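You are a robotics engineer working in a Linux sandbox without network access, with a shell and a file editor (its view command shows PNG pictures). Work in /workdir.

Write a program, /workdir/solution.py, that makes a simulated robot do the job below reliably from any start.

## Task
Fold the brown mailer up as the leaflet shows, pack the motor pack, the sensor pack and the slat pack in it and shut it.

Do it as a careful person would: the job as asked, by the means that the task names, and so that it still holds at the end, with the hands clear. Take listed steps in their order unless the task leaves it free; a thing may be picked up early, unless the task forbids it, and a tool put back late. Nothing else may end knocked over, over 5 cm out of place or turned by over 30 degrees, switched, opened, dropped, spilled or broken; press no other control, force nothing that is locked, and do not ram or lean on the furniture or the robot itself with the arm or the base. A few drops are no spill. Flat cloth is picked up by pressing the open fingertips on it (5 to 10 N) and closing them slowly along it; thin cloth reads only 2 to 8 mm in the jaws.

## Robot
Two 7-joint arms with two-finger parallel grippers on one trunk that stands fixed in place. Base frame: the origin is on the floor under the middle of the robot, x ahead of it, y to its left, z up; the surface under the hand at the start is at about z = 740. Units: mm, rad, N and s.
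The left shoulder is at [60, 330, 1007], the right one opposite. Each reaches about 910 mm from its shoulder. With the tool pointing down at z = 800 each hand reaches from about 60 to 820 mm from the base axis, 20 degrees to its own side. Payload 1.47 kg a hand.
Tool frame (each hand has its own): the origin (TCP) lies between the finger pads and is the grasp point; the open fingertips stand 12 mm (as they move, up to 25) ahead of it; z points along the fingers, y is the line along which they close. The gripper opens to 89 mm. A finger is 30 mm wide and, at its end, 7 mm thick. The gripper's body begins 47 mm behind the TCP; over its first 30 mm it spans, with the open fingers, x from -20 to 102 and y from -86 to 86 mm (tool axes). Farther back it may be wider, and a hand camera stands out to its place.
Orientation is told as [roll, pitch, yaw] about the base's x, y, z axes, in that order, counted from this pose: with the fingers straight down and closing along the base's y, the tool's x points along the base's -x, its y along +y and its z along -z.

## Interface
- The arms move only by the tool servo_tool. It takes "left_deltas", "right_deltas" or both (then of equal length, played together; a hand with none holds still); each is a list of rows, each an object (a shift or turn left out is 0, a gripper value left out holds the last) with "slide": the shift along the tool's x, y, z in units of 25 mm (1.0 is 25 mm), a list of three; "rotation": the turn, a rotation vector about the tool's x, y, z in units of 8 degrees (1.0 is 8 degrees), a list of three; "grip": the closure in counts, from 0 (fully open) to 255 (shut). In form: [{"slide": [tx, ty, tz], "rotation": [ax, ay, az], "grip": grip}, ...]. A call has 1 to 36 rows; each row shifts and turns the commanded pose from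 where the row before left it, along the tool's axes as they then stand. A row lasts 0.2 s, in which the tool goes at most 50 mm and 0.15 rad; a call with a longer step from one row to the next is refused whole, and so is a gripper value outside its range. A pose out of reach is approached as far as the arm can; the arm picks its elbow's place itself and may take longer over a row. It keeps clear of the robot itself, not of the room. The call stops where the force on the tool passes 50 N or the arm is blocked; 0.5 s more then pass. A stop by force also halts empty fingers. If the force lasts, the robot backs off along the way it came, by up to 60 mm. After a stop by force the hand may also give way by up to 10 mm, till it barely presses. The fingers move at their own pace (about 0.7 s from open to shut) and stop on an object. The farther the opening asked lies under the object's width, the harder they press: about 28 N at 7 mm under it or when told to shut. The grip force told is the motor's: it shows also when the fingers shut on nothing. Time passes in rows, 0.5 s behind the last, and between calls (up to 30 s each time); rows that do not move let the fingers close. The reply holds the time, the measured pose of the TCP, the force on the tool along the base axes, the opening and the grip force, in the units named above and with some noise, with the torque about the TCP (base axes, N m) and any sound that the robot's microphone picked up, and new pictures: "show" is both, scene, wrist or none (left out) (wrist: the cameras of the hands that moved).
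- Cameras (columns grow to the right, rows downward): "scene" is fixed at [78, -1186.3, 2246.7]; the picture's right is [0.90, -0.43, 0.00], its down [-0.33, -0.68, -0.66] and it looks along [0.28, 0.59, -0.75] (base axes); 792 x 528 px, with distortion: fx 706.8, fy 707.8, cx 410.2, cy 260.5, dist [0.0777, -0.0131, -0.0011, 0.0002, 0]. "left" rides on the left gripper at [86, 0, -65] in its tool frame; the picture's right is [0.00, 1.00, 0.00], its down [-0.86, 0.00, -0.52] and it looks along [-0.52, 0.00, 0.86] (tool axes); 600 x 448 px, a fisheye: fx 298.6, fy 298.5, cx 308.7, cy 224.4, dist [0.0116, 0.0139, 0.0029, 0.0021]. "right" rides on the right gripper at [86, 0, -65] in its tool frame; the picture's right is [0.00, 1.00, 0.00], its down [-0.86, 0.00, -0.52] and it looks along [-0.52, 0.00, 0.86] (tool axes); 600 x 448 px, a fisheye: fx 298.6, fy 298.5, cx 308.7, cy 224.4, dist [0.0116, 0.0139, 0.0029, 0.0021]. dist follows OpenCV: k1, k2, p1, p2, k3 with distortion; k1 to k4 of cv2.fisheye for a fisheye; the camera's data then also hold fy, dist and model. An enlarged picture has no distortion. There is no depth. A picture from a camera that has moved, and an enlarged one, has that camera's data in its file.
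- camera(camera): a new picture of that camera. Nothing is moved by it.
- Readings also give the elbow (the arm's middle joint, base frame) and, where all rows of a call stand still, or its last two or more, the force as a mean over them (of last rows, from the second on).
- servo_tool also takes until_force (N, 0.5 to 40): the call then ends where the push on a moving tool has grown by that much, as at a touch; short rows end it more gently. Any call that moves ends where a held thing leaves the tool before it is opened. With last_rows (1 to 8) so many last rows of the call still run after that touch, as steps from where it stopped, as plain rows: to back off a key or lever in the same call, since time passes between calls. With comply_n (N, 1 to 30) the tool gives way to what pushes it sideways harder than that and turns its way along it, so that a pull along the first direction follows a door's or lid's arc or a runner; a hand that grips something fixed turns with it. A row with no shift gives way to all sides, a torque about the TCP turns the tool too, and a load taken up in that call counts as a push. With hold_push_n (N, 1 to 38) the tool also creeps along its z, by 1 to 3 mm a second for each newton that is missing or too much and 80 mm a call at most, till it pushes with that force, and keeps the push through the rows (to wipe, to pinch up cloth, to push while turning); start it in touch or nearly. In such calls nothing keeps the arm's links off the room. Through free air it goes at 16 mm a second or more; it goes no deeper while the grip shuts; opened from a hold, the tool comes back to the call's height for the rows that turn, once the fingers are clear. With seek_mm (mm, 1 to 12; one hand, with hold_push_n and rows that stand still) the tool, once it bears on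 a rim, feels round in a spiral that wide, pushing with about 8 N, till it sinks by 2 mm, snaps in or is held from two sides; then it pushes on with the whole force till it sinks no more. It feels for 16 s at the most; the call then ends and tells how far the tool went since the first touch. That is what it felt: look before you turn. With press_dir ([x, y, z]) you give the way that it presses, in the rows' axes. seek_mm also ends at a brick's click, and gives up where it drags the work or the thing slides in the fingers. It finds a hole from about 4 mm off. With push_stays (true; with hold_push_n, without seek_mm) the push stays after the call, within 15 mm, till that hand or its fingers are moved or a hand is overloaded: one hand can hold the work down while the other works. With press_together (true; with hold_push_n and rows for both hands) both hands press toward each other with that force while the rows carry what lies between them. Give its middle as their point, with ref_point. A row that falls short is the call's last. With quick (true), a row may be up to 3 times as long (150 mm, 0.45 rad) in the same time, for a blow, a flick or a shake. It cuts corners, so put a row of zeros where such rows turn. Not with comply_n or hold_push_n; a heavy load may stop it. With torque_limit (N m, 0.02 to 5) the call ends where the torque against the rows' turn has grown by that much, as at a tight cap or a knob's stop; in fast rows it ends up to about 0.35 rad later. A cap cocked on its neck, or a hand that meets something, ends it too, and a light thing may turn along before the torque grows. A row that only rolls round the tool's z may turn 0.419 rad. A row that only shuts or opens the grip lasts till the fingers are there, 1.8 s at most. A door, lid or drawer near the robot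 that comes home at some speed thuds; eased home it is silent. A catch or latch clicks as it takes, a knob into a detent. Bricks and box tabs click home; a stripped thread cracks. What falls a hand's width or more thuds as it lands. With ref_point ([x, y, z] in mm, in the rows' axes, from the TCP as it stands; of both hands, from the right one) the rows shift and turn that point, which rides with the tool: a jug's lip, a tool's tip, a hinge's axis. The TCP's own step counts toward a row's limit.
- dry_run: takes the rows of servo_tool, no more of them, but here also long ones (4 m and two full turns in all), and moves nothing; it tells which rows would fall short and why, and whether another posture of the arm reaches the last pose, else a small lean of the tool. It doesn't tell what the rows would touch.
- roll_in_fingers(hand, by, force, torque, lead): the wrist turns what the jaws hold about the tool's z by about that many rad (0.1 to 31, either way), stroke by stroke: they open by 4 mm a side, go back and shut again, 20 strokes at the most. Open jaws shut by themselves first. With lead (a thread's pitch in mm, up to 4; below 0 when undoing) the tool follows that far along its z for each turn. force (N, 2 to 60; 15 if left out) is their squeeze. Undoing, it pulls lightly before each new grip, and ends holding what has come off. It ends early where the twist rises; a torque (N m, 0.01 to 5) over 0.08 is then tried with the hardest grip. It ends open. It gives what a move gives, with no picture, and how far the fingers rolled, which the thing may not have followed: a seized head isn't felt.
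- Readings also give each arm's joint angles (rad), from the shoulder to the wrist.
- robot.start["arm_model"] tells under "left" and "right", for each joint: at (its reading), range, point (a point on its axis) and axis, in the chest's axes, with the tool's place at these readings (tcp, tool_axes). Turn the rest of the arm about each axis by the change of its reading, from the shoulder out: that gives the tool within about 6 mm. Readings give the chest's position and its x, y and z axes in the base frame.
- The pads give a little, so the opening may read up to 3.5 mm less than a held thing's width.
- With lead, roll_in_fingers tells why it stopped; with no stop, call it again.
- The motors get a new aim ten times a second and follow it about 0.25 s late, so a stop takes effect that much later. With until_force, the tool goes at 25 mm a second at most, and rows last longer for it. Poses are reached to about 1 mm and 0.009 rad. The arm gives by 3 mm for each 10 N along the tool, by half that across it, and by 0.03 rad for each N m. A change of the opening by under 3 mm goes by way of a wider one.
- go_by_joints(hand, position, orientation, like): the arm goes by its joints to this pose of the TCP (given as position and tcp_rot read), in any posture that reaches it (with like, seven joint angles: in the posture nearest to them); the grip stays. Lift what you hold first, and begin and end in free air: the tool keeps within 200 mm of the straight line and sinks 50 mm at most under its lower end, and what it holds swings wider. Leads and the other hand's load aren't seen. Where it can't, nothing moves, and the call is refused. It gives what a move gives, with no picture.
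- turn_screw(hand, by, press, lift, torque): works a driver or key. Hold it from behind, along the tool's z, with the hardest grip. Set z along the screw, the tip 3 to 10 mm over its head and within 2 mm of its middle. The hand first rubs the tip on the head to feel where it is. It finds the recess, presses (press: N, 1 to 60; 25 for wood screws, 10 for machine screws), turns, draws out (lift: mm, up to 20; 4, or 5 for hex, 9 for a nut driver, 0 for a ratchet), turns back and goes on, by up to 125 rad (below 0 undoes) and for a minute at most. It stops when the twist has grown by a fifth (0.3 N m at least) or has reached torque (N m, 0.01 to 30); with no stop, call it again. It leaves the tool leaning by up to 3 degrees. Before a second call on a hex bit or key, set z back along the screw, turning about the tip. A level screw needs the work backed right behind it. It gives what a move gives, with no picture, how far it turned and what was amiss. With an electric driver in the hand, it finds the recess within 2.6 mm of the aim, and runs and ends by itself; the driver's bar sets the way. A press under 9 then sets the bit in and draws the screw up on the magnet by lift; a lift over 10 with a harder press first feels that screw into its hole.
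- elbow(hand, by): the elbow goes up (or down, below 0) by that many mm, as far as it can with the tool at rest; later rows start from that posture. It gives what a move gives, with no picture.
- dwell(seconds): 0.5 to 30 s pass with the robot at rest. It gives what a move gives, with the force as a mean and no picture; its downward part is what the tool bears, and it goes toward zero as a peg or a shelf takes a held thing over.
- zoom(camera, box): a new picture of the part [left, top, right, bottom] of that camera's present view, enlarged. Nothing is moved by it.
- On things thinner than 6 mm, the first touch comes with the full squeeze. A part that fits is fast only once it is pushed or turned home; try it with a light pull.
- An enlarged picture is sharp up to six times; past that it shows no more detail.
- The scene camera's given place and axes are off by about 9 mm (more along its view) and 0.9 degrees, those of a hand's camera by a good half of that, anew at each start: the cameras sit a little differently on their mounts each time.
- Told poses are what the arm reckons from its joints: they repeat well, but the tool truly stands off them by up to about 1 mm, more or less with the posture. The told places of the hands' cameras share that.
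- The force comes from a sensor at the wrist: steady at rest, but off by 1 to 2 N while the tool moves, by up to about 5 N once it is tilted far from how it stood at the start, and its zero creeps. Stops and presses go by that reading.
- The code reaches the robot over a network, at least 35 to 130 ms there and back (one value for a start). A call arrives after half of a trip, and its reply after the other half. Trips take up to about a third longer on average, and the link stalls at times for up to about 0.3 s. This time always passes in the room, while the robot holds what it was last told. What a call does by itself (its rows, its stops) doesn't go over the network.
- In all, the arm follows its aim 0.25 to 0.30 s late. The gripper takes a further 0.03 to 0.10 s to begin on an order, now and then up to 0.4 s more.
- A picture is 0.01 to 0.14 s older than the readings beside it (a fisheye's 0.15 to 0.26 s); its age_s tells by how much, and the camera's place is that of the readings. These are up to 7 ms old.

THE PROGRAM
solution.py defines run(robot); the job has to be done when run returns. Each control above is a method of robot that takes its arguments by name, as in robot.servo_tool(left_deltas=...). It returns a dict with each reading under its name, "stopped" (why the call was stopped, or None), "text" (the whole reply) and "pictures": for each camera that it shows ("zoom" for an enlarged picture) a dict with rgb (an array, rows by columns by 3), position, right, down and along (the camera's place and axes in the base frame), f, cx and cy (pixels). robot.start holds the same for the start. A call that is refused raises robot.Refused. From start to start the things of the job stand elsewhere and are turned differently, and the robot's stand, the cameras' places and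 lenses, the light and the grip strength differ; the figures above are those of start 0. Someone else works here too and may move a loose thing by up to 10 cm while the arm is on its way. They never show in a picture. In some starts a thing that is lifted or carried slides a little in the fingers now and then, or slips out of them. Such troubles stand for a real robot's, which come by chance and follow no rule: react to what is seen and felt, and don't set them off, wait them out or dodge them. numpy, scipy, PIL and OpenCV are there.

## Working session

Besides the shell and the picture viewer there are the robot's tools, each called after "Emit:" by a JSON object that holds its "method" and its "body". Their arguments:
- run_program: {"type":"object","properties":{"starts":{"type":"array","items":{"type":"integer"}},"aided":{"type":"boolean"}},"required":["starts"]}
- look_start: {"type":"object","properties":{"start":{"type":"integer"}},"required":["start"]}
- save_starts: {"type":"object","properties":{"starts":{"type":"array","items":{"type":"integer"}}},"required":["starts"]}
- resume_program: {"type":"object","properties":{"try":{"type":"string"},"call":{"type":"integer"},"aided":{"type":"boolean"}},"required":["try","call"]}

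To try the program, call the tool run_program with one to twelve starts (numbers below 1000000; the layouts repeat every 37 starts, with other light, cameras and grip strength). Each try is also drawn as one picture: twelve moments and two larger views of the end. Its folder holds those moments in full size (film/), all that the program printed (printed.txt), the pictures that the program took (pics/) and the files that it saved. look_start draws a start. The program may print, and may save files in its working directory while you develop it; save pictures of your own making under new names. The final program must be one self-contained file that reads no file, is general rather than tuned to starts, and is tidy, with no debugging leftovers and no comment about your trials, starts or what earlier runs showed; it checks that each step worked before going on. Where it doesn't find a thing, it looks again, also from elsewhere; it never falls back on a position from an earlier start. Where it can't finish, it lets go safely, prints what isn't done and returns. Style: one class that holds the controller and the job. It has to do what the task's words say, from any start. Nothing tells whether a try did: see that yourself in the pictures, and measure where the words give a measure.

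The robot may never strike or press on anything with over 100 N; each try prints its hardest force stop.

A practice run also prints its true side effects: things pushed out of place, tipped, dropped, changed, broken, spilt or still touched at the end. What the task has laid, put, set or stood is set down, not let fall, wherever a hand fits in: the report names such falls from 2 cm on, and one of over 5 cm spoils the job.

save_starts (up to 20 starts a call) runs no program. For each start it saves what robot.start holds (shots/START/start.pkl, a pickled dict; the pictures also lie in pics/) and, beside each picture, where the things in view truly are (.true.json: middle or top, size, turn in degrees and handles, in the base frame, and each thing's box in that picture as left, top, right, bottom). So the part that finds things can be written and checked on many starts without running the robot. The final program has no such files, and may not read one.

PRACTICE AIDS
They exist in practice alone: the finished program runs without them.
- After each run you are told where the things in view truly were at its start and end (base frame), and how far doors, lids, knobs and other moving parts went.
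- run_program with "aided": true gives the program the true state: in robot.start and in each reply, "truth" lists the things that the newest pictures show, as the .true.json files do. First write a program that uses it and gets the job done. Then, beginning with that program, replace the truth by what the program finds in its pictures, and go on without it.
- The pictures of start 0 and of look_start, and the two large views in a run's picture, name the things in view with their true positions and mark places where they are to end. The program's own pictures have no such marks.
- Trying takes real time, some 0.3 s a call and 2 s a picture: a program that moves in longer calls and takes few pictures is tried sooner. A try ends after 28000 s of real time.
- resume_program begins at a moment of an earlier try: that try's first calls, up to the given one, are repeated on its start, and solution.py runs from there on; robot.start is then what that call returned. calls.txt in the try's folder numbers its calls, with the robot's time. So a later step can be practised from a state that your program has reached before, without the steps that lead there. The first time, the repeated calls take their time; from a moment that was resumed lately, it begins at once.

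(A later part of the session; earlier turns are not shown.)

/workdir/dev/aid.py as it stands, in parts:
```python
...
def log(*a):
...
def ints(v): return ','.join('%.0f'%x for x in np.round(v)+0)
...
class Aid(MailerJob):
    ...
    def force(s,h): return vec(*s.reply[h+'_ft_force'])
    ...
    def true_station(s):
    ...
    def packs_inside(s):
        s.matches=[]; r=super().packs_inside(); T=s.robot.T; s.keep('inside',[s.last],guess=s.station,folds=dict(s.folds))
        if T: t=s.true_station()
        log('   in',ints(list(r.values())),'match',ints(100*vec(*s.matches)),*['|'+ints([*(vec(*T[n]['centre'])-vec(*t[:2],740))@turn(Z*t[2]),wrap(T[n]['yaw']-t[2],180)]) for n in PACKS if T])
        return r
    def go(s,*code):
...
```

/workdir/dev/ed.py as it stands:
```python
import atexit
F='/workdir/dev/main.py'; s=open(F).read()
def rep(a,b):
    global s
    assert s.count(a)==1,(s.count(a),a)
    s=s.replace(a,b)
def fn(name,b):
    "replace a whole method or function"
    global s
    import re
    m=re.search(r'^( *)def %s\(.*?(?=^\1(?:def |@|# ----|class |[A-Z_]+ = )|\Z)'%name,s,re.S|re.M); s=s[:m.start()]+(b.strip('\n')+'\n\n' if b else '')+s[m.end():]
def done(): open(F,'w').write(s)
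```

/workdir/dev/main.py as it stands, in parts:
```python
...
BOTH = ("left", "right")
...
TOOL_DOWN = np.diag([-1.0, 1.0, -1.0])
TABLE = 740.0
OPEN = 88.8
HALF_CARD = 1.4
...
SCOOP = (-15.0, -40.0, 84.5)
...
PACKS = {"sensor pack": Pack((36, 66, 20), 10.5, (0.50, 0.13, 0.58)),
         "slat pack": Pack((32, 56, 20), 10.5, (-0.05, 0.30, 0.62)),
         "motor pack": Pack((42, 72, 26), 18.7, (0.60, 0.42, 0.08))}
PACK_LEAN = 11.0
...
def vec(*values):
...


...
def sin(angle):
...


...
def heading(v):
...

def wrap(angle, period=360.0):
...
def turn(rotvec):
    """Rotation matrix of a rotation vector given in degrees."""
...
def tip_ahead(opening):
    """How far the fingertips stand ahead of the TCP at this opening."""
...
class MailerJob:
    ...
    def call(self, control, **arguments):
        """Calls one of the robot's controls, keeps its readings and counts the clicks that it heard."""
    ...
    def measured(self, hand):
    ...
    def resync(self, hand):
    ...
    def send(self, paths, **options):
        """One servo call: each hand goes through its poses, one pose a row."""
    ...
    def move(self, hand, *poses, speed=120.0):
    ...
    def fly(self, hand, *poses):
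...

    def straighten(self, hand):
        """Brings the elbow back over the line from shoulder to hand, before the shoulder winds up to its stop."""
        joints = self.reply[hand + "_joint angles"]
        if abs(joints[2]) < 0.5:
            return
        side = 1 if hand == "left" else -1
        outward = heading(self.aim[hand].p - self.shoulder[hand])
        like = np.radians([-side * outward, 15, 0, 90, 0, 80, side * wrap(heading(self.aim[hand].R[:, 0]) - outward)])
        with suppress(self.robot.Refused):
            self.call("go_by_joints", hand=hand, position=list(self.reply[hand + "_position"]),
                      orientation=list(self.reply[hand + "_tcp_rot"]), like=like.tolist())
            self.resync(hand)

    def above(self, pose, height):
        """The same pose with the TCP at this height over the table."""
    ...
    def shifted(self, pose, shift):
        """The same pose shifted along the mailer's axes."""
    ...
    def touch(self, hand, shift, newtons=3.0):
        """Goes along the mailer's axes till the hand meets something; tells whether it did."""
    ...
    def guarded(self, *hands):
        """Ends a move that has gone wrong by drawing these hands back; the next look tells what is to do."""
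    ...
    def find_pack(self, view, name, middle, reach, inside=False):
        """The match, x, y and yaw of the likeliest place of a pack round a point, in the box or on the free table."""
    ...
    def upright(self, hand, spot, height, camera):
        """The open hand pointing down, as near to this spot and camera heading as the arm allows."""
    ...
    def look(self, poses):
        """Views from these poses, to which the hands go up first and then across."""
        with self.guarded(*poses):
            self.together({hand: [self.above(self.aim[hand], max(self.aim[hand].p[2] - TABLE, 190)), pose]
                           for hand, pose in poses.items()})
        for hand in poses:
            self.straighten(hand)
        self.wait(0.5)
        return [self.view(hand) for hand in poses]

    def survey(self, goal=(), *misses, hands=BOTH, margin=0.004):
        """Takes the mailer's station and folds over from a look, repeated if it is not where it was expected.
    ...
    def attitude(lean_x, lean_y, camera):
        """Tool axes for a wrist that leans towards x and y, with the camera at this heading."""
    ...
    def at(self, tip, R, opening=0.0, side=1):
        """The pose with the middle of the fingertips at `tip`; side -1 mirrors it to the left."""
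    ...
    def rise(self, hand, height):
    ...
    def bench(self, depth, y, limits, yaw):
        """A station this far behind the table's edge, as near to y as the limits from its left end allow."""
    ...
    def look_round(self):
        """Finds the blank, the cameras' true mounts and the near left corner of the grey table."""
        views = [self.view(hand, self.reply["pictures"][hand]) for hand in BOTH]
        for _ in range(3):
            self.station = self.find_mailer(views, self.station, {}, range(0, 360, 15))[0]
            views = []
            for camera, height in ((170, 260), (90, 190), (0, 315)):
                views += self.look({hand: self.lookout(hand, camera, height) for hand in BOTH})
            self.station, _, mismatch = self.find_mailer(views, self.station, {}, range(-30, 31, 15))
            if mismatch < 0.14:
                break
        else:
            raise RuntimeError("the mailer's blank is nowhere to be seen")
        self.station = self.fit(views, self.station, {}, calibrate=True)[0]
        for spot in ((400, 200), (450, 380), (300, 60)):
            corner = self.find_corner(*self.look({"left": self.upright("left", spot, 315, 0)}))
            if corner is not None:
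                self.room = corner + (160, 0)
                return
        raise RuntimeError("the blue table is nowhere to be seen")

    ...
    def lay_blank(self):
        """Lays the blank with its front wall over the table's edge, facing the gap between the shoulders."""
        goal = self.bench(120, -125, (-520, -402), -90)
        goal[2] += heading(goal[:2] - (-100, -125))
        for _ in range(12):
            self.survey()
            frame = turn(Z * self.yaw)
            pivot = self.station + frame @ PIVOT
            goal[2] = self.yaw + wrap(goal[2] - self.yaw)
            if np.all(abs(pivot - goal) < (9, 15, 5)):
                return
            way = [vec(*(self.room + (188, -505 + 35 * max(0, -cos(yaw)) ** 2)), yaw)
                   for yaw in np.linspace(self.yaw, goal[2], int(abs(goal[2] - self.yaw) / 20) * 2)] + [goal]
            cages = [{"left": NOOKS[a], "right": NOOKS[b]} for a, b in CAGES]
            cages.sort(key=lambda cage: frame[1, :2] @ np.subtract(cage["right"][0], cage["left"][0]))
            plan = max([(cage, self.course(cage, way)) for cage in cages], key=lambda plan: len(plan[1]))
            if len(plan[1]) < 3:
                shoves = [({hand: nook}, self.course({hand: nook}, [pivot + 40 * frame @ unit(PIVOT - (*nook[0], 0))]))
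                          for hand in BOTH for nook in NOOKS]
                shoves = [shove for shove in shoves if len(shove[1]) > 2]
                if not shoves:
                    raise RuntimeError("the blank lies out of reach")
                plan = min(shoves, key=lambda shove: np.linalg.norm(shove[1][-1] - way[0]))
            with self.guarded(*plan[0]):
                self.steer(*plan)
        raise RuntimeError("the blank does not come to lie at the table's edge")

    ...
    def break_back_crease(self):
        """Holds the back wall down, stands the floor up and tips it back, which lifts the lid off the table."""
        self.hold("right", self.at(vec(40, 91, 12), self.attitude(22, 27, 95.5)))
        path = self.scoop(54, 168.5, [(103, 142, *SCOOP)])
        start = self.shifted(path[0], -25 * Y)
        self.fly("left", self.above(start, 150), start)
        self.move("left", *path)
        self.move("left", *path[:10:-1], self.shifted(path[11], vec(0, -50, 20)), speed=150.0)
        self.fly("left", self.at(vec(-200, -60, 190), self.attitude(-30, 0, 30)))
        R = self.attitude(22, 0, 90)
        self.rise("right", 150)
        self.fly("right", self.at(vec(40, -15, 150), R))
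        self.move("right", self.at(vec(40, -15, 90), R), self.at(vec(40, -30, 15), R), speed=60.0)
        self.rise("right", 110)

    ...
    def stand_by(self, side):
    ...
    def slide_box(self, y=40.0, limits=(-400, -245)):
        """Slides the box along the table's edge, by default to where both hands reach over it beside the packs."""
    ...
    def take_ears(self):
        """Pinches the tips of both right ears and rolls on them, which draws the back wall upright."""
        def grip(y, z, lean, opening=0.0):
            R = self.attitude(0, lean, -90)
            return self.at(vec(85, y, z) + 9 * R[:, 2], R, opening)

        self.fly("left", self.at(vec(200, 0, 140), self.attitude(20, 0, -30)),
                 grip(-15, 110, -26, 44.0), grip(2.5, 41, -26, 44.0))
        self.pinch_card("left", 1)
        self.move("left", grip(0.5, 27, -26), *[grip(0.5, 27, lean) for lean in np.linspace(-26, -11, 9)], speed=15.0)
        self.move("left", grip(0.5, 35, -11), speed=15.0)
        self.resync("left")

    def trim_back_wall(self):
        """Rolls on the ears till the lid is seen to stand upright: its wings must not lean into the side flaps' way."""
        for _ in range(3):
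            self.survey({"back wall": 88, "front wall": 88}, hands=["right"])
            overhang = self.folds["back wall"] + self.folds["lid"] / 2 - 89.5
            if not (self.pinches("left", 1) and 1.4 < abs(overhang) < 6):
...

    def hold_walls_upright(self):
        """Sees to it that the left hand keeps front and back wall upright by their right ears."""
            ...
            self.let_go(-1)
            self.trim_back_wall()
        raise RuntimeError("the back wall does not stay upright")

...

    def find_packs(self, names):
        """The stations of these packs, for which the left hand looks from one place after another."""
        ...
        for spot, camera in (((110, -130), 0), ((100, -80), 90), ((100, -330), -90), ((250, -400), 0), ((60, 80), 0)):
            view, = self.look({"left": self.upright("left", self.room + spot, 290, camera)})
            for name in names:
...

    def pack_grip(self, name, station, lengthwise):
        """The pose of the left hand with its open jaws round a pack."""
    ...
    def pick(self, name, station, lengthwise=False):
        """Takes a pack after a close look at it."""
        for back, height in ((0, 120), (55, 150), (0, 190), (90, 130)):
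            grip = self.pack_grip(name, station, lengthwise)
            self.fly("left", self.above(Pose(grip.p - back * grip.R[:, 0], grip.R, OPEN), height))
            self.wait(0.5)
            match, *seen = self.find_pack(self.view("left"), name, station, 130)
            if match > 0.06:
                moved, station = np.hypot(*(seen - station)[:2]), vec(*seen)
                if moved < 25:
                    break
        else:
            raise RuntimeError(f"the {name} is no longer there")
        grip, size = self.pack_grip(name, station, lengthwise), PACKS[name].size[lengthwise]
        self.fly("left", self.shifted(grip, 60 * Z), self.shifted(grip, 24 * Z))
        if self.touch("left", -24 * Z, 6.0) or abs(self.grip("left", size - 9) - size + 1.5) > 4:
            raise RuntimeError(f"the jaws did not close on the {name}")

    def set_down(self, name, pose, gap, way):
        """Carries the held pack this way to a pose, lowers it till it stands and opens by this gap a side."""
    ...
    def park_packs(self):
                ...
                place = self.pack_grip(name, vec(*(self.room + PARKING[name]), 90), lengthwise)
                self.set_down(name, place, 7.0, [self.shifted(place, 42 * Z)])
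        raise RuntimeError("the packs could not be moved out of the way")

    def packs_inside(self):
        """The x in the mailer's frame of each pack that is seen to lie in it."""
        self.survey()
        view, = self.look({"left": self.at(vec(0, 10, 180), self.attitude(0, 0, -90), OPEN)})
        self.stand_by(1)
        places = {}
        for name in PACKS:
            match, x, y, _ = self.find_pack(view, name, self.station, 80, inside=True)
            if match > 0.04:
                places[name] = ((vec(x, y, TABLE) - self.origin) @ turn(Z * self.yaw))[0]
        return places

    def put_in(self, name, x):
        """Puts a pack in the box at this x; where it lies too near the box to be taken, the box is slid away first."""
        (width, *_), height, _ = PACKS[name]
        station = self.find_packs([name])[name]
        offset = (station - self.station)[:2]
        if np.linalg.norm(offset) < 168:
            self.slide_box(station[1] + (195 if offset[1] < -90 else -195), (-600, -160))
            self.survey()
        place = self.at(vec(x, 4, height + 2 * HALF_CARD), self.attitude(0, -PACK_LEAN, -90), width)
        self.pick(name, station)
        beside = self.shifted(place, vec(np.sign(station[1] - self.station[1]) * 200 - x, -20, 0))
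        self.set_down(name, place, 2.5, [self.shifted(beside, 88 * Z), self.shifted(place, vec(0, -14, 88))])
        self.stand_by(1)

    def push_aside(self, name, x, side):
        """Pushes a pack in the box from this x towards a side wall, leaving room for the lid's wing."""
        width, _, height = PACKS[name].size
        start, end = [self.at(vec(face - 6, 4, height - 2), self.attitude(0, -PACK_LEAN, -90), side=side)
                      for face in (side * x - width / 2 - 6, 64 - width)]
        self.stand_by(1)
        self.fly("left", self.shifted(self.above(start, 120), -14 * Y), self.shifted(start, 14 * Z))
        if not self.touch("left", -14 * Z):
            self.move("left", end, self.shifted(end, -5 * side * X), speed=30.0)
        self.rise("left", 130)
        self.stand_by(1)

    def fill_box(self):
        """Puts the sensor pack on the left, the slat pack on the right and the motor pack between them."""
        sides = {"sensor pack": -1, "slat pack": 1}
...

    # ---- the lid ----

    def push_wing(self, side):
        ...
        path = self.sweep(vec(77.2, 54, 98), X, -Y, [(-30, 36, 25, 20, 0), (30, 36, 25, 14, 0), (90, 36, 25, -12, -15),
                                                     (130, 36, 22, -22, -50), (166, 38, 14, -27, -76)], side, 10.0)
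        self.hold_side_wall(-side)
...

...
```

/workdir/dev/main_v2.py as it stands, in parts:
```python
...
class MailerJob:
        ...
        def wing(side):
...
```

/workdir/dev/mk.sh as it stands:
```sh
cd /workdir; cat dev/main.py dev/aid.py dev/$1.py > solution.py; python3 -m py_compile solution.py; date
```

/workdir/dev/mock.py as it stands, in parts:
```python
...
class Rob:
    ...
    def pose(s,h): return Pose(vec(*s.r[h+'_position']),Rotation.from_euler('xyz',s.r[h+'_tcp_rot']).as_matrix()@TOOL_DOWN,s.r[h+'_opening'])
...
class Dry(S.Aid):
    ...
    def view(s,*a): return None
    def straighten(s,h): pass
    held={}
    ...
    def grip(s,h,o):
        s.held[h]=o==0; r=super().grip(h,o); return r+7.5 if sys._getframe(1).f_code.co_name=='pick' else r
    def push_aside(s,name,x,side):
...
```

```bash
cd /workdir/dev && python3 - <<'E'
from ed import *
import re,ed
# start posture
rep('''    def straighten(self, hand):
        """Brings the elbow back over the line from shoulder to hand, before the shoulder winds up to its stop."""
        joints = self.reply[hand + "_joint angles"]
        if abs(joints[2]) < 0.5:
            return
        side = 1 if hand == "left" else -1
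        outward = heading(self.aim[hand].p - self.shoulder[hand])
        like = np.radians([-side * outward, 15, 0, 90, 0, 80, side * wrap(heading(self.aim[hand].R[:, 0]) - outward)])
        with suppress(self.robot.Refused):
            self.call("go_by_joints", hand=hand, position=list(self.reply[hand + "_position"]),
                      orientation=list(self.reply[hand + "_tcp_rot"]), like=like.tolist())
            self.resync(hand)
''','''    def straighten(self, hand, pose):
        """Takes the hand to this pose by its joints, with the elbow over the line from shoulder to hand."""
        side = 1 if hand == "left" else -1
        outward = heading(pose.p - self.shoulder[hand])
        like = np.radians([-side * outward, 15, 0, 90, 0, 80, side * wrap(heading(pose.R[:, 0]) - outward)])
        with suppress(self.robot.Refused):
            self.call("go_by_joints", hand=hand, position=pose.p.tolist(), like=like.tolist(),
                      orientation=Rotation.from_matrix(pose.R @ TOOL_DOWN).as_euler("xyz").tolist())
            self.resync(hand)
''')
rep('''            self.straighten(hand)
''','''            if abs(self.reply[hand + "_joint angles"][2]) > 0.5:
                self.straighten(hand, self.measured(hand))
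''')
rep('''for hand in BOTH]
        for _ in range(3):
            self.station = self.find_mailer''','''for hand in BOTH]
        for hand, spot, camera in (("left", (500, 180), 100), ("right", (500, -380), -100)):
            self.straighten(hand, self.upright(hand, spot, 300, camera))
        for _ in range(3):
            self.station = self.find_mailer''')
# scoop margin
rep("goal = self.bench(120, -125,","goal = self.bench(124, -125,")
rep("< (9, 15, 5)","< (8, 15, 5)")
rep('''[(103, 142, *SCOOP)])
        start = self.shifted(path[0], -25 * Y)''','''[(103, 142, *SCOOP)])
        start = self.shifted(path[0], -19 * Y)''')
rep('''85.5)])
        start = self.shifted(path[0], -25 * Y)''','''85.5)])
        start = self.shifted(path[0], -19 * Y)''')
# ear clamp
rep("np.linspace(-26, -11, 9)","np.linspace(-26, -13, 9)"); rep("grip(0.5, 35, -11)","grip(0.5, 35, -13)")
rep('''            self.trim_back_wall()
''','''            self.survey({"back wall": 88, "front wall": 88}, hands=["right"])
''')
done()
s=open('main.py').read()
a=s.index('    def trim_back_wall'); b=s.index('    def hold_walls_upright'); s=s[:a]+s[b:]
a=s.index('    def packs_inside'); b=s.index('    # ---- the lid ----')
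s=s[:a]+'''    def packs_inside(self):
        """The x, y and yaw in the mailer's frame of each pack that is seen to lie in it."""
        self.survey()
        view, = self.look({"left": self.at(vec(0, 10, 180), self.attitude(0, 0, -90), OPEN)})
        self.stand_by(1)
        found = {name: self.find_pack(view, name, self.station, 80, inside=True) for name in PACKS}
        return {name: (seen[1:] - self.station) @ turn(Z * self.yaw) for name, seen in found.items() if seen[0] > 0.06}

    def box_grip(self, name, x, y=4.0, yaw=0.0):
        """The pose of the left hand with its open jaws round a pack in the box."""
        (width, *_), height, _ = PACKS[name]
        R = self.attitude(0, -PACK_LEAN, wrap(yaw, 180) - 90)
        return self.at(vec(x, np.clip(y, -20, 6), height + 2 * HALF_CARD), R, width)._replace(opening=width + 10)

    def put_in(self, name, x):
        """Puts a pack in the box at this x; where it lies too near the box to be taken, the box is slid away first."""
        station = self.find_packs([name])[name]
        offset = (station - self.station)[:2]
        if np.linalg.norm(offset) < 168:
            self.slide_box(station[1] + (195 if offset[1] < -90 else -195), (-600, -160))
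            self.survey()
        place = self.box_grip(name, x)
        self.pick(name, station)
        beside = self.shifted(place, vec(np.sign(station[1] - self.station[1]) * 200 - x, -20, 0))
        self.set_down(name, place, 2.5, [self.shifted(beside, 88 * Z), self.shifted(place, vec(0, -14, 88))])
        self.stand_by(1)

    def put_right(self, name, seen, x):
        """Takes a pack that has slipped into the box up again and sets it down at this x."""
        grip, place = self.box_grip(name, *seen), self.box_grip(name, x)
        self.fly("left", self.shifted(grip, vec(0, -10, 88)), self.shifted(grip, 36 * Z))
        if self.touch("left", -36 * Z):
            self.move("left", self.shifted(self.aim["left"], Z))
        self.close_on(name, False)
        self.set_down(name, place, 2.5, [self.shifted(place, 42 * Z)])
        self.stand_by(1)

    def push_aside(self, name, seen, side):
        """Pushes a pack in the box towards a side wall, leaving room for the lid's wing."""
        width, _, height = PACKS[name].size
        start, end = [self.at(vec(face - 6, np.clip(seen[1], -20, 6), height - 2), self.attitude(0, -PACK_LEAN, -90), side=side)
                      for face in (side * seen[0] - width / 2 - 6 - 20 * abs(sin(seen[2])), 64 - width)]
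        self.fly("left", self.shifted(self.above(start, 120), -14 * Y), self.shifted(start, 14 * Z))
        if not self.touch("left", -14 * Z):
            self.move("left", end, self.shifted(end, -5 * side * X), speed=30.0)
        self.rise("left", 130)
        self.stand_by(1)

    def fill_box(self):
        """Puts the sensor pack on one side, the slat pack on the other and the motor pack between them."""
        pushes, carried = 0, None
        for _ in range(16):
            places = self.packs_inside()
            waiting = [name for name in PACKS if name not in places or name == carried]
            if not waiting:
                return self.slide_box()
            side = 1 if places.get("sensor pack", X)[0] > 15 else -1
            sides = {"sensor pack": side, "slat pack": -side}
            faces = {name: places[name][0] - sides[name] * PACKS[name].size[0] / 2 for name in sides if name in places}
            short = [name for name in faces if sides[name] * faces[name] + PACKS[name].size[0] < 59]
            name, carried = waiting[0], None
            x = 25 * sides[name] if name in sides else np.mean(list(faces.values()))
            with self.guarded("left"):
                if name in places:
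                    self.put_right(name, places[name], x)
                elif short and pushes < 2 * len(places):
                    pushes += 1
                    self.push_aside(short[-1], places[short[-1]], sides[short[-1]])
                else:
                    carried = name
                    self.put_in(name, x)
                    carried = None
        raise RuntimeError(f"the {waiting[0]} could not be put in")

'''+s[b:]
s=s.replace('''        grip, size = self.pack_grip(name, station, lengthwise), PACKS[name].size[lengthwise]
        self.fly("left", self.shifted(grip, 60 * Z), self.shifted(grip, 24 * Z))
        if self.touch("left", -24 * Z, 6.0) or abs(self.grip("left", size - 9) - size + 1.5) > 4:
            raise RuntimeError(f"the jaws did not close on the {name}")
''','''        grip = self.pack_grip(name, station, lengthwise)
        self.fly("left", self.shifted(grip, 60 * Z), self.shifted(grip, 24 * Z))
        if self.touch("left", -24 * Z, 6.0):
            raise RuntimeError(f"the fingers did not get round the {name}")
        self.close_on(name, lengthwise)

    def close_on(self, name, lengthwise):
        size = PACKS[name].size[lengthwise]
        if abs(self.grip("left", size - 9) - size + 1.5) > 4:
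            raise RuntimeError(f"the jaws did not close on the {name}")
''')
s=s.replace('''    def find_packs(self, names):''','''    def make_room(self, spot):
        """Takes the right hand aside if it is near this spot, to which the left one is to go."""
        if self.aim["right"].p[1] > spot[1] - 300:
            self.fly("right", self.above(self.aim["right"], 300), self.upright("right", (450, spot[1] - 350), 300, 0))

    def find_packs(self, names):''')
s=s.replace('''            view, = self.look({"left": self.upright("left", self.room + spot, 290, camera)})''','''            self.make_room(self.room + spot)
            view, = self.look({"left": self.upright("left", self.room + spot, 290, camera)})''')
s=s.replace('''        """Takes a pack after a close look at it."""
''','''        """Takes a pack after a close look at it."""
        self.make_room(station)
''')
open('main.py','w').write(s)
s=open('aid.py').read().replace("ints(list(r.values()))","ints([v[0] for v in r.values()])"); open('aid.py','w').write(s)
s=open('mock.py').read().replace("def straighten(s,h): pass","def straighten(s,h,p): s.fly(h,p)").replace("=='pick'","=='close_on'"); open('mock.py','w').write(s)
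E
cd /workdir; sh dev/mk.sh t1; python3 dev/mock.py 0,0,560,-200,-100 0,-100,590,-333,-105| tail -22; ls runs/060_start399/*inside*; cat > dev/x2.py <<'E'
class A(Aid):
    def packs(s,tag):
        s.robot.camera(camera='left'); s.robot.camera(camera='right'); T=s.robot.T; F=turn(Z*s.yaw); m=s.measured('left'); t=s.true_station()
        log(tag,'tip',(m.p+tip_ahead(m.opening)*m.R[:,2]-vec(*t[:2],740))@F,m.opening,s.force('left'),*['|'+ints([*(vec(*T[n]['centre'])-vec(*t[:2],740))@F,wrap(T[n]['yaw']-t[2],180),T[n]['tilt']]) for n in PACKS])
    def grip(s,h,o):
        w=sys._getframe(1).f_code.co_name
        if w=='set_down': s.packs('down')
        r=super().grip(h,o)
        if w in('set_down','close_on'): s.packs('grip')
        return r
E
```

```text
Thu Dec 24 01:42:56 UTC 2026
0,0,560,-200,-100 829 s 372 calls
   push_ears left shirt 2.3 
   crease_lid hands 13.3 
   tuck_in hands 10.8 
   press_lid left mailer -1.7 pad
0,-100,590,-333,-105 831 s 372 calls
   push_ears left shirt 2.3 
   crease_lid hands 13.3 
   tuck_in hands 10.8 
   press_lid left mailer -1.7 pad

runs/060_start399/v288_packs_inside.pkl
runs/060_start399/v292_inside.pkl
runs/060_start399/v310_packs_inside.pkl
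runs/060_start399/v314_inside.pkl
runs/060_start399/v324_packs_inside.pkl
runs/060_start399/v328_inside.pkl
runs/060_start399/v346_packs_inside.pkl
runs/060_start399/v350_inside.pkl
runs/060_start399/v360_packs_inside.pkl
runs/060_start399/v364_inside.pkl
runs/060_start399/v382_packs_inside.pkl
runs/060_start399/v386_inside.pkl
```

```bash
cd /workdir; python3 dev/rs.py 060_start399 364 'stand_by(1);put_in("motor pack",1);packs_inside()' dev/x2.py
```

```text
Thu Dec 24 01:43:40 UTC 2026
```

Emit:
{"method": "resume_program", "body": {"try": "060_start399", "call": 364, "aided": true}}

```text
start 399: the program ran to its end; ended at 771 s after 29 calls; force stops 0; side effects: none; picture: runs/061_start399/film.png
truly, at the start (base frame, mm): brown mailer middle [508.0, -91.0, 741.0], turned -120.0 degrees; motor pack middle [450.0, 154.0, 753.0], turned 146.0 degrees; brown mailer inside top [511.0, -93.0, 743.0], turned -120.0 degrees; sensor pack middle [421.0, 275.0, 750.0], turned -6.0 degrees; slat pack middle [399.0, 54.0, 750.0], turned 72.0 degrees; brown mailer left front ear middle [489.0, 45.0, 741.0], turned to -0.0 degrees (shut 90.0, open 0.0); brown mailer right outer wall middle [449.0, -194.0, 741.0], turned to -0.0 degrees (shut 90.0, open 0.0); brown mailer right wall top middle [432.0, -223.0, 741.0], turned to 0.0 degrees (shut 90.0, open 0.0); brown mailer right front ear middle [382.0, -144.0, 741.0], turned to -0.0 degrees (shut 90.0, open 0.0); brown mailer right inner wall middle [416.0, -252.0, 741.0], turned to 0.0 degrees (shut 90.0, open 0.0); folded pink t-shirt middle [650.0, 247.0, 771.0], turned -89.0 degrees; brown mailer left inner wall middle [600.0, 71.0, 741.0], turned to 0.0 degrees (shut 90.0, open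 0.0); brown mailer right back ear middle [526.0, -226.0, 741.0], turned to 0.0 degrees (shut 90.0, open 0.0); brown mailer left wall top middle [583.0, 42.0, 741.0], turned to 0.0 degrees (shut 90.0, open 0.0); brown mailer front wall middle [435.0, -49.0, 741.0], turned to 0.0 degrees (shut 90.0, open 0.0); brown mailer left outer wall middle [567.0, 13.0, 741.0], turned to -0.0 degrees (shut 90.0, open 0.0)
truly, at the end (base frame, mm): brown mailer middle [432.0, 40.0, 741.0], turned 90.0 degrees; motor pack middle [426.0, 41.0, 756.0], turned 90.0 degrees; brown mailer inside top [428.0, 40.0, 743.0], turned 90.0 degrees; sensor pack middle [426.0, -11.0, 753.0], turned 86.0 degrees; slat pack middle [427.0, 91.0, 753.0], turned -87.0 degrees; brown mailer right lid wing middle [376.0, 140.0, 855.0], turned to 1.2 degrees (shut 90.0, open 0.0); brown mailer right wall top middle [432.0, 126.0, 802.0], turned to 92.8 degrees (shut 90.0, open 0.0); brown mailer right front ear middle [463.0, 126.0, 771.0], turned to 89.5 degrees (shut 90.0, open 0.0); brown mailer right outer wall middle [432.0, 129.0, 772.0], turned to 89.5 degrees (shut 90.0, open 0.0); brown mailer right inner wall middle [432.0, 122.0, 772.0], turned to 86.5 degrees (shut 90.0, open 0.0); folded pink t-shirt middle [650.0, 247.0, 771.0], turned -89.0 degrees; brown mailer tuck flap middle [374.0, 40.0, 934.0], turned to 0.7 degrees (shut 90.0, open 0.0); brown mailer left lid wing middle [376.0, -59.0, 855.0], turned to 1.2 degrees (shut 90.0, open 0.0); brown mailer lid middle [376.0, 40.0, 855.0], turned to -1.0 degrees (shut 90.0, open 0.0); folded pink t-shirt middle [658.0, 252.0, 750.0], turned -91.0 degrees; brown mailer front wall middle [487.0, 41.0, 772.0], turned to 88.6 degrees (shut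 90.0, open 0.0)
truly, parts that move: brown mailer left front ear turns from 90 (shut) to 0 (open) degrees: -0 at the start, -2.9 to 154.5 on the way, 89.5 at the end; brown mailer right outer wall turns from 90 (shut) to 0 (open) degrees: -0 at the start, -0 to 90.4 on the way, 89.5 at the end; brown mailer right wall top turns from 90 (shut) to 0 (open) degrees: 0 at the start, 0 to 99.6 on the way, 92.8 at the end; brown mailer right front ear turns from 90 (shut) to 0 (open) degrees: -0 at the start, -2.9 to 156.2 on the way, 89.5 at the end; brown mailer right inner wall turns from 90 (shut) to 0 (open) degrees: 0 at the start, 0 to 108.9 on the way, 86.5 at the end; brown mailer left inner wall turns from 90 (shut) to 0 (open) degrees: 0 at the start, 0 to 108.7 on the way, 87.8 at the end; brown mailer right back ear turns from 90 (shut) to 0 (open) degrees: 0 at the start, -1.3 to 151.5 on the way, 89.5 at the end; brown mailer left wall top turns from 90 (shut) to 0 (open) degrees: 0 at the start, -0.1 to 99.6 on the way, 91.5 at the end
```

```bash
cd /workdir; cat $(ls -td runs/*/ | head -1)log.txt | cut -c1-170
```

```text
grip tip [290.5  -7.1  18.7] 42.2 [ 0.5  0.4 -0.1] |-46,6,13,0,0 |46,5,13,0,0 |290,-6,13,0,0
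down tip [ 0.8  5.1 21.9] 42.2 [ 0.1  0.4 -0.3] |-45,6,13,0,0 |47,5,13,0,0 |1,6,16,0,0
grip tip [ 2.3  5.5 22.4] 47.1 [ 0.9  0.1 -0.4] |-51,6,13,-4,0 |51,5,13,3,0 |1,6,16,0,0
packs_ins #389  m4 432,40,90   bw=89 fw=89 lfe=90 liw=88 low=90 lwt=92 rbe=90 rfe=90 riw=86 row=90 rwt=93 
   in -51,52,1 match 32,44,34 |-51,6,13,-4 |51,5,13,3 |1,6,16,0
END 771.1 
```

```bash
cd /workdir; python3 - <<'E'
s=open('dev/x2.py').read()
s=s.replace("if w=='set_down': s.packs('down')","""if w=='set_down':
            held=s.measured(h).opening
            s.send({h:[s.aim[h]._replace(opening=x) for x in np.linspace(s.aim[h].opening,held+3.2,13)[1:]]}); s.packs('ramp'); return""")
open('dev/x2.py','w').write(s)
E
python3 dev/rs.py 060_start399 364 'stand_by(1);put_in("motor pack",1);packs_inside()' dev/x2.py
```

```text
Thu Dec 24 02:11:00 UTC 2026
```

Emit:
{"method": "resume_program", "body": {"try": "060_start399", "call": 364, "aided": true}}

```text
start 399: the program ran to its end; ended at 775 s after 27 calls; force stops 0; side effects: none; picture: runs/062_start399/film.png
truly, at the start (base frame, mm): brown mailer middle [508.0, -91.0, 741.0], turned -120.0 degrees; motor pack middle [450.0, 154.0, 753.0], turned 146.0 degrees; brown mailer inside top [511.0, -93.0, 743.0], turned -120.0 degrees; sensor pack middle [421.0, 275.0, 750.0], turned -6.0 degrees; slat pack middle [399.0, 54.0, 750.0], turned 72.0 degrees; brown mailer left front ear middle [489.0, 45.0, 741.0], turned to -0.0 degrees (shut 90.0, open 0.0); brown mailer right outer wall middle [449.0, -194.0, 741.0], turned to -0.0 degrees (shut 90.0, open 0.0); brown mailer right wall top middle [432.0, -223.0, 741.0], turned to 0.0 degrees (shut 90.0, open 0.0); brown mailer right front ear middle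 [382.0, -144.0, 741.0], turned to -0.0 degrees (shut 90.0, open 0.0); brown mailer right inner wall middle [416.0, -252.0, 741.0], turned to 0.0 degrees (shut 90.0, open 0.0); folded pink t-shirt middle [650.0, 247.0, 771.0], turned -89.0 degrees; brown mailer left inner wall middle [600.0, 71.0, 741.0], turned to 0.0 degrees (shut 90.0, open 0.0); brown mailer right back ear middle [526.0, -226.0, 741.0], turned to 0.0 degrees (shut 90.0, open 0.0); brown mailer left wall top middle [583.0, 42.0, 741.0], turned to 0.0 degrees (shut 90.0, open 0.0); brown mailer front wall middle [435.0, -49.0, 741.0], turned to 0.0 degrees (shut 90.0, open 0.0); brown mailer left outer wall middle [567.0, 13.0, 741.0], turned to -0.0 degrees (shut 90.0, open 0.0)
truly, at the end (base frame, mm): brown mailer middle [432.0, 40.0, 741.0], turned 90.0 degrees; motor pack middle [426.0, 41.0, 756.0], turned 90.0 degrees; brown mailer inside top [428.0, 40.0, 743.0], turned 90.0 degrees; sensor pack middle [426.0, -11.0, 753.0], turned 85.0 degrees; slat pack middle [427.0, 92.0, 753.0], turned -86.0 degrees; brown mailer right lid wing middle [376.0, 140.0, 855.0], turned to 1.2 degrees (shut 90.0, open 0.0); brown mailer right wall top middle [432.0, 126.0, 802.0], turned to 92.8 degrees (shut 90.0, open 0.0); brown mailer right front ear middle [463.0, 126.0, 771.0], turned to 89.5 degrees (shut 90.0, open 0.0); brown mailer right outer wall middle [432.0, 129.0, 772.0], turned to 89.5 degrees (shut 90.0, open 0.0); brown mailer right inner wall middle [432.0, 122.0, 772.0], turned to 86.5 degrees (shut 90.0, open 0.0); folded pink t-shirt middle [650.0, 247.0, 771.0], turned -89.0 degrees; brown mailer tuck flap middle [373.0, 40.0, 934.0], turned to 0.7 degrees (shut 90.0, open 0.0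); brown mailer left lid wing middle [376.0, -59.0, 855.0], turned to 1.2 degrees (shut 90.0, open 0.0); brown mailer lid middle [375.0, 40.0, 855.0], turned to -1.0 degrees (shut 90.0, open 0.0); folded pink t-shirt middle [658.0, 252.0, 750.0], turned -91.0 degrees; brown mailer front wall middle [487.0, 41.0, 772.0], turned to 88.5 degrees (shut 90.0, open 0.0)
truly, parts that move: brown mailer left front ear turns from 90 (shut) to 0 (open) degrees: -0 at the start, -0 to 89.5 on the way, 89.5 at the end; brown mailer right outer wall turns from 90 (shut) to 0 (open) degrees: -0 at the start, -0 to 89.5 on the way, 89.5 at the end; brown mailer right wall top turns from 90 (shut) to 0 (open) degrees: 0 at the start, 0 to 92.8 on the way, 92.8 at the end; brown mailer right front ear turns from 90 (shut) to 0 (open) degrees: -0 at the start, -0 to 89.5 on the way, 89.5 at the end; brown mailer right inner wall turns from 90 (shut) to 0 (open) degrees: 0 at the start, 0 to 86.5 on the way, 86.5 at the end; brown mailer left inner wall turns from 90 (shut) to 0 (open) degrees: 0 at the start, 0 to 87.8 on the way, 87.8 at the end; brown mailer right back ear turns from 90 (shut) to 0 (open) degrees: 0 at the start, 0 to 0 on the way, 0 at the end; brown mailer left wall top turns from 90 (shut) to 0 (open) degrees: 0 at the start, 0 to 91.5 on the way, 91.5 at the end
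```

```bash
cd /workdir; cat $(ls -td runs/*/ | head -1)log.txt | cut -c1-170
```

```text
grip tip [290.7  -7.   19.1] 42.2 [ 0.6  0.  -0.1] |-46,6,13,0,0 |46,5,13,0,0 |290,-6,13,0,0
ramp tip [ 1.1  5.2 22.7] 44.8 [0.5 0.4 0.1] |-51,6,13,-5,0 |52,5,13,4,0 |1,6,16,0,0
packs_ins #387  m4 432,40,90   bw=89 fw=88 lfe=90 liw=88 low=90 lwt=92 rfe=90 riw=86 row=90 rwt=93 
   in -49,51,1 match 23,42,32 |-51,6,13,-5 |52,5,13,4 |1,6,16,0
END 775.5 
```

```bash
cd /workdir; cat runs/056_start370/log.txt | cut -c1-120 | tail -12; grep -A32 "def test" runs/056_start370/solution.py | cut -c1-220
```

```text
A held 42.0 open 47.2 pre 0,0,1 moved 0,6,0 reach 34.0
A held 42.0 open 47.2 pre 0,0,0 moved 0,3,0 reach 31.0
B held 42.0 open 46.8 pre 0,1,1 moved 0,7,1 reach 36.0
B held 42.0 open 46.3 pre 0,0,0 moved 0,7,2 reach 35.1
C held 42.0 open 46.8 pre -1,1,0 moved 0,7,1 reach 35.3
C held 42.0 open 46.8 pre 0,0,0 moved 0,1,1 reach 29.4
D held 42.0 open 45.2 pre 0,0,0 moved 0,0,0 reach 28.5
D held 42.0 open 45.2 pre 0,0,0 moved 0,0,0 reach 28.5
E held 42.0 open 50.0 pre 0,0,0 moved 0,0,0 reach 28.4
E held 42.0 open 50.4 pre 0,0,0 moved 0,0,0 reach 27.4
    def test(s):
        s.room=vec(357,285); s.station=vec(0,0,0)
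        for n,y in (('sensor pack',0),('motor pack',-80)):
            st=s.where(n); g=s.pack_grip(n,st,False)
            s.fly('left',s.above(g,150),s.shifted(g,24*Z)); s.move('left',g); held=s.grip('left',PACKS[n][0][0]-9)
            p=s.pack_grip(n,vec(400,430+y,90),False)
            if y==0: s.set_down(n,p,7,[s.shifted(p,42*Z)])
        s.fly('left',*[s.shifted(q,42*Z)._replace(opening=33) for q in (g,p)])
        for v in 'AABBCCDDEE':
            a=s.where('sensor pack'); p=s.pack_grip(n,vec(*(a[:2]-46*vec(cos(a[2]),sin(a[2]))*np.sign(sin(a[2]))),a[2]),False)._replace(opening=33)
            s.move('left',s.shifted(p,12*Z)); s.touch('left',-20*Z); held=s.measured('left').opening
            b=s.where('sensor pack'); h=s.aim['left']
            if v=='A': s.grip('left',held+5)
            if v=='B': s.send({'left':[h._replace(opening=o) for o in np.linspace(33,held+5,5)[1:]]})
            if v=='C': s.send({'left':[h._replace(opening=o,p=h.p+0.1*i*Z) for i,o in enumerate(np.linspace(33,held+5,15)[1:])]})
            if v=='D': s.grip('left',held+3.3)
            if v=='E': s.grip('left',held+8)
            o=s.measured('left').opening; c=s.where('sensor pack')
            log(v,'held %.1f open %.1f'%(held,o),'pre',ints(b-a),'moved',ints(c-b),'reach %.1f'%(np.hypot(*(c-s.where('motor pack'))[:2])-18))
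            s.grip('left',33); s.move('left',s.shifted(s.aim['left'],12*Z))
def run(robot): A(robot).test()
```

```bash
cd /workdir; python3 - <<'E'
s=open('dev/x2.py').read()
s=s.replace("s.send({h:[s.aim[h]._replace(opening=x) for x in np.linspace(s.aim[h].opening,held+3.2,13)[1:]]}); s.packs('ramp'); return","s.move(h,s.shifted(s.aim[h],1.5*Z)); s.packs('up')")
open('dev/x2.py','w').write(s)
E
python3 dev/rs.py 060_start399 364 'stand_by(1);put_in("motor pack",1)' dev/x2.py
```

```text
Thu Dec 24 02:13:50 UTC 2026
```

Emit:
{"method": "resume_program", "body": {"try": "060_start399", "call": 364, "aided": true}}

```text
start 399: the program ran to its end; ended at 764 s after 22 calls; force stops 0; side effects: none; picture: runs/063_start399/film.png
truly, at the start (base frame, mm): brown mailer middle [508.0, -91.0, 741.0], turned -120.0 degrees; motor pack middle [450.0, 154.0, 753.0], turned 146.0 degrees; brown mailer inside top [511.0, -93.0, 743.0], turned -120.0 degrees; sensor pack middle [421.0, 275.0, 750.0], turned -6.0 degrees; slat pack middle [399.0, 54.0, 750.0], turned 72.0 degrees; brown mailer left front ear middle [489.0, 45.0, 741.0], turned to -0.0 degrees (shut 90.0, open 0.0); brown mailer right outer wall middle [449.0, -194.0, 741.0], turned to -0.0 degrees (shut 90.0, open 0.0); brown mailer right wall top middle [432.0, -223.0, 741.0], turned to 0.0 degrees (shut 90.0, open 0.0); brown mailer right front ear middle [382.0, -144.0, 741.0], turned to -0.0 degrees (shut 90.0, open 0.0); brown mailer right inner wall middle [416.0, -252.0, 741.0], turned to 0.0 degrees (shut 90.0, open 0.0); folded pink t-shirt middle [650.0, 247.0, 771.0], turned -89.0 degrees; brown mailer left inner wall middle [600.0, 71.0, 741.0], turned to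 0.0 degrees (shut 90.0, open 0.0); brown mailer right back ear middle [526.0, -226.0, 741.0], turned to 0.0 degrees (shut 90.0, open 0.0); brown mailer left wall top middle [583.0, 42.0, 741.0], turned to 0.0 degrees (shut 90.0, open 0.0); brown mailer front wall middle [435.0, -49.0, 741.0], turned to 0.0 degrees (shut 90.0, open 0.0); brown mailer left outer wall middle [567.0, 13.0, 741.0], turned to -0.0 degrees (shut 90.0, open 0.0)
truly, at the end (base frame, mm): brown mailer middle [432.0, 40.0, 741.0], turned 90.0 degrees; motor pack middle [425.0, 40.0, 756.0], turned 90.0 degrees; brown mailer inside top [428.0, 40.0, 743.0], turned 90.0 degrees; sensor pack middle [426.0, -6.0, 753.0], turned 90.0 degrees; slat pack middle [427.0, 86.0, 753.0], turned -90.0 degrees; brown mailer right lid wing middle [376.0, 139.0, 855.0], turned to 1.2 degrees (shut 90.0, open 0.0); brown mailer right wall top middle [432.0, 125.0, 802.0], turned to 92.8 degrees (shut 90.0, open 0.0); brown mailer right front ear middle [463.0, 125.0, 771.0], turned to 89.5 degrees (shut 90.0, open 0.0); brown mailer right outer wall middle [432.0, 128.0, 772.0], turned to 89.5 degrees (shut 90.0, open 0.0); brown mailer right inner wall middle [432.0, 121.0, 772.0], turned to 86.5 degrees (shut 90.0, open 0.0); folded pink t-shirt middle [650.0, 247.0, 771.0], turned -89.0 degrees; brown mailer tuck flap middle [374.0, 40.0, 934.0], turned to 0.7 degrees (shut 90.0, open 0.0); brown mailer left lid wing middle [376.0, -60.0, 855.0], turned to 1.2 degrees (shut 90.0, open 0.0); brown mailer lid middle [376.0, 40.0, 855.0], turned to -1.0 degrees (shut 90.0, open 0.0); folded pink t-shirt middle [658.0, 252.0, 750.0], turned -91.0 degrees; brown mailer front wall middle [487.0, 40.0, 772.0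], turned to 88.6 degrees (shut 90.0, open 0.0)
truly, parts that move: brown mailer left front ear turns from 90 (shut) to 0 (open) degrees: -0 at the start, -0 to 89.5 on the way, 89.5 at the end; brown mailer right outer wall turns from 90 (shut) to 0 (open) degrees: -0 at the start, -0 to 89.5 on the way, 89.5 at the end; brown mailer right wall top turns from 90 (shut) to 0 (open) degrees: 0 at the start, 0 to 92.8 on the way, 92.8 at the end; brown mailer right front ear turns from 90 (shut) to 0 (open) degrees: -0 at the start, -0 to 89.5 on the way, 89.5 at the end; brown mailer right inner wall turns from 90 (shut) to 0 (open) degrees: 0 at the start, 0 to 86.5 on the way, 86.5 at the end; brown mailer left inner wall turns from 90 (shut) to 0 (open) degrees: 0 at the start, 0 to 87.8 on the way, 87.8 at the end; brown mailer right back ear turns from 90 (shut) to 0 (open) degrees: 0 at the start, 0 to 0 on the way, 0 at the end; brown mailer left wall top turns from 90 (shut) to 0 (open) degrees: 0 at the start, 0 to 91.5 on the way, 91.5 at the end
```

```bash
cd /workdir; d=$(ls -td runs/*/ | head -1); cat ${d}log.txt | cut -c1-170; ls ${d}pics | tr '\n' ' '
```

```text
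grip tip [292.1  -6.8  18.2] 42.2 [ 0.9 -0.2  1.4] |-46,6,13,0,0 |46,5,13,0,0 |292,-6,13,0,0
up tip [ 0.7  6.5 26.2] 42.2 [ 0.4 -0.1 -0.8] |-46,6,13,0,0 |46,5,13,0,0 |0,7,21,0,0
grip tip [ 2.3  6.8 27. ] 47.1 [0.2 0.1 0. ] |-46,6,13,0,0 |46,5,13,0,0 |0,7,16,0,0
END 763.8 bw=89 fw=89 lfe=90 liw=88 low=90 lwt=92 rfe=90 riw=86 row=90 rwt=93
417_left.json 417_left.png 420_left.json 420_left.png 424_left.json 424_left.png 425_right.json 425_right.png 429_left.json 429_left.png 430_right.json 430_right.png 432_left.json 432_left.png 433_right.json 433_right.png 
```

```bash
cd /workdir/dev && python3 - <<'E'
from ed import *
fn('set_down','''    def set_down(self, name, pose, way):
        """Carries the held pack this way to a pose and lowers it till it stands."""
        held, start = self.measured("left").opening, self.aim["left"]
        stops = [self.shifted(start, 42 * Z), *way, self.above(pose, way[-1].p[2] - TABLE), self.shifted(pose, 30 * Z)]
        self.fly("left", *[stop._replace(opening=start.opening) for stop in stops])
        if self.measured("left").opening < held - 4:
            raise RuntimeError(f"the {name} slipped out of the jaws")
        self.touch("left", -38 * Z)
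        if self.aim["left"].p[2] > pose.p[2] + 6:
            self.touch("left", (pose.p - self.aim["left"].p - 8) * Z, 5.0)
''')
rep('''                self.set_down(name, place, 7.0, [self.shifted(place, 42 * Z)])
''','''                self.set_down(name, place, [self.shifted(place, 42 * Z)])
                self.grip("left", place.opening)
                self.rise("left", 130)
''')
rep('''    def put_in(self, name, x):''','''    def stow(self, name, place, way):
        """Sets the held pack down in the box; the jaws open round the motor pack just over its lower neighbours."""
        self.set_down(name, place, way)
        if name == "motor pack":
            self.rise("left", place.p[2] - TABLE + 4.5)
        self.grip("left", self.measured("left").opening + 5)
        self.rise("left", 130)
        self.stand_by(1)

    def put_in(self, name, x):''')
rep('''        self.set_down(name, place, 2.5, [self.shifted(beside, 88 * Z), self.shifted(place, vec(0, -14, 88))])
        self.stand_by(1)
''','''        self.stow(name, place, [self.shifted(beside, 88 * Z), self.shifted(place, vec(0, -14, 88))])
''')
rep('''        self.set_down(name, place, 2.5, [self.shifted(place, 42 * Z)])
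        self.stand_by(1)
''','''        self.stow(name, place, [self.shifted(place, 42 * Z)])
''')
rep("64 - width)]","63 - width)]"); rep("size[0] < 59]","size[0] < 58]")
rep("(166, 38, 14, -27, -76)","(164, 38, 14, -27, -75)")
done()
E
cd /workdir; cat > dev/x2.py <<'E'
class A(Aid):
    def packs(s,tag):
        T=s.robot.T; F=turn(Z*s.yaw); t=s.true_station()
        log(tag,*['|'+ints([*(vec(*T[n]['centre'])-vec(*t[:2],740))@F,wrap(T[n]['yaw']-t[2],180),T[n]['tilt']]) for n in PACKS])
    drops=[]
    def stow(s,name,place,way):
        if not s.drops: return super().stow(name,place,way)
        o=s.aim['left'].opening; x=s.drops.pop(0)
        s.fly('left',s.above(s.aim['left'],135),s.shifted(s.box_grip(name,x,-12),88*Z)._replace(opening=o)); s.grip('left',60)
        raise RuntimeError('dropped')
    def test(s,*xs):
        n='motor pack'; s.drops=list(xs); s.stand_by(1)
        with s.guarded('left'): s.put_in(n,1)
        for _ in range(len(xs)):
            p=s.packs_inside(); s.packs('fell')
            with s.guarded('left'): s.put_right(n,p[n],1)
        s.packs_inside(); s.packs('end')
E
python3 dev/rs.py 060_start399 364 'test(3,44,20)' dev/x2.py
```

```text
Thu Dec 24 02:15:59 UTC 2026
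```

Emit:
{"method": "resume_program", "body": {"try": "060_start399", "call": 364, "aided": true}}

```text
start 399: the program ran to its end; ended at 822 s after 62 calls; force stops 0; side effects: spare motor was dropped, not set down; motor pack was let fall 8 cm into its place; picture: runs/064_start399/film.png
truly, at the start (base frame, mm): brown mailer middle [508.0, -91.0, 741.0], turned -120.0 degrees; motor pack middle [450.0, 154.0, 753.0], turned 146.0 degrees; brown mailer inside top [511.0, -93.0, 743.0], turned -120.0 degrees; sensor pack middle [421.0, 275.0, 750.0], turned -6.0 degrees; slat pack middle [399.0, 54.0, 750.0], turned 72.0 degrees; brown mailer left front ear middle [489.0, 45.0, 741.0], turned to -0.0 degrees (shut 90.0, open 0.0); brown mailer right outer wall middle [449.0, -194.0, 741.0], turned to -0.0 degrees (shut 90.0, open 0.0); brown mailer right wall top middle [432.0, -223.0, 741.0], turned to 0.0 degrees (shut 90.0, open 0.0); brown mailer right front ear middle [382.0, -144.0, 741.0], turned to -0.0 degrees (shut 90.0, open 0.0); brown mailer right inner wall middle [416.0, -252.0, 741.0], turned to 0.0 degrees (shut 90.0, open 0.0); folded pink t-shirt middle [650.0, 247.0, 771.0], turned -89.0 degrees; brown mailer left inner wall middle [600.0, 71.0, 741.0], turned to 0.0 degrees (shut 90.0, open 0.0); brown mailer right back ear middle [526.0, -226.0, 741.0], turned to 0.0 degrees (shut 90.0, open 0.0); brown mailer left wall top middle [583.0, 42.0, 741.0], turned to 0.0 degrees (shut 90.0, open 0.0); brown mailer front wall middle [435.0, -49.0, 741.0], turned to 0.0 degrees (shut 90.0, open 0.0); brown mailer left outer wall middle [567.0, 13.0, 741.0], turned to -0.0 degrees (shut 90.0, open 0.0)
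truly, at the end (base frame, mm): brown mailer middle [432.0, 48.0, 741.0], turned 92.0 degrees; motor pack middle [445.0, 93.0, 776.0], turned 96.0 degrees; brown mailer inside top [428.0, 48.0, 743.0], turned 92.0 degrees; sensor pack middle [428.0, 2.0, 753.0], turned 92.0 degrees; slat pack middle [427.0, 94.0, 753.0], turned -88.0 degrees; brown mailer right lid wing middle [373.0, 145.0, 855.0], turned to 1.2 degrees (shut 90.0, open 0.0); brown mailer right wall top middle [429.0, 133.0, 802.0], turned to 93.4 degrees (shut 90.0, open 0.0); brown mailer right front ear middle [460.0, 134.0, 771.0], turned to 89.5 degrees (shut 90.0, open 0.0); brown mailer right outer wall middle [429.0, 136.0, 772.0], turned to 89.5 degrees (shut 90.0, open 0.0); brown mailer right inner wall middle [429.0, 129.0, 772.0], turned to 85.9 degrees (shut 90.0, open 0.0); brown mailer tuck flap middle [374.0, 46.0, 934.0], turned to 0.7 degrees (shut 90.0, open 0.0); folded pink t-shirt middle [650.0, 247.0, 771.0], turned -89.0 degrees; brown mailer left lid wing middle [380.0, -53.0, 855.0], turned to 1.2 degrees (shut 90.0, open 0.0); brown mailer lid middle [376.0, 46.0, 855.0], turned to -0.8 degrees (shut 90.0, open 0.0); folded pink t-shirt middle [658.0, 252.0, 750.0], turned -91.0 degrees; brown mailer front wall middle [487.0, 50.0, 772.0], turned to 88.5 degrees (shut 90.0, open 0.0)
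truly, parts that move: brown mailer left front ear turns from 90 (shut) to 0 (open) degrees: -0 at the start, -0 to 89.5 on the way, 89.5 at the end; brown mailer right outer wall turns from 90 (shut) to 0 (open) degrees: -0 at the start, -0 to 89.6 on the way, 89.5 at the end; brown mailer right wall top turns from 90 (shut) to 0 (open) degrees: 0 at the start, 0 to 93.4 on the way, 93.4 at the end; brown mailer right front ear turns from 90 (shut) to 0 (open) degrees: -0 at the start, -0 to 89.5 on the way, 89.5 at the end; brown mailer right inner wall turns from 90 (shut) to 0 (open) degrees: 0 at the start, 0 to 86.5 on the way, 85.9 at the end; brown mailer left inner wall turns from 90 (shut) to 0 (open) degrees: 0 at the start, 0 to 87.8 on the way, 87.8 at the end; brown mailer right back ear turns from 90 (shut) to 0 (open) degrees: 0 at the start, 0 to 0 on the way, 0 at the end; brown mailer left wall top turns from 90 (shut) to 0 (open) degrees: 0 at the start, 0 to 91.5 on the way, 91.5 at the end
```

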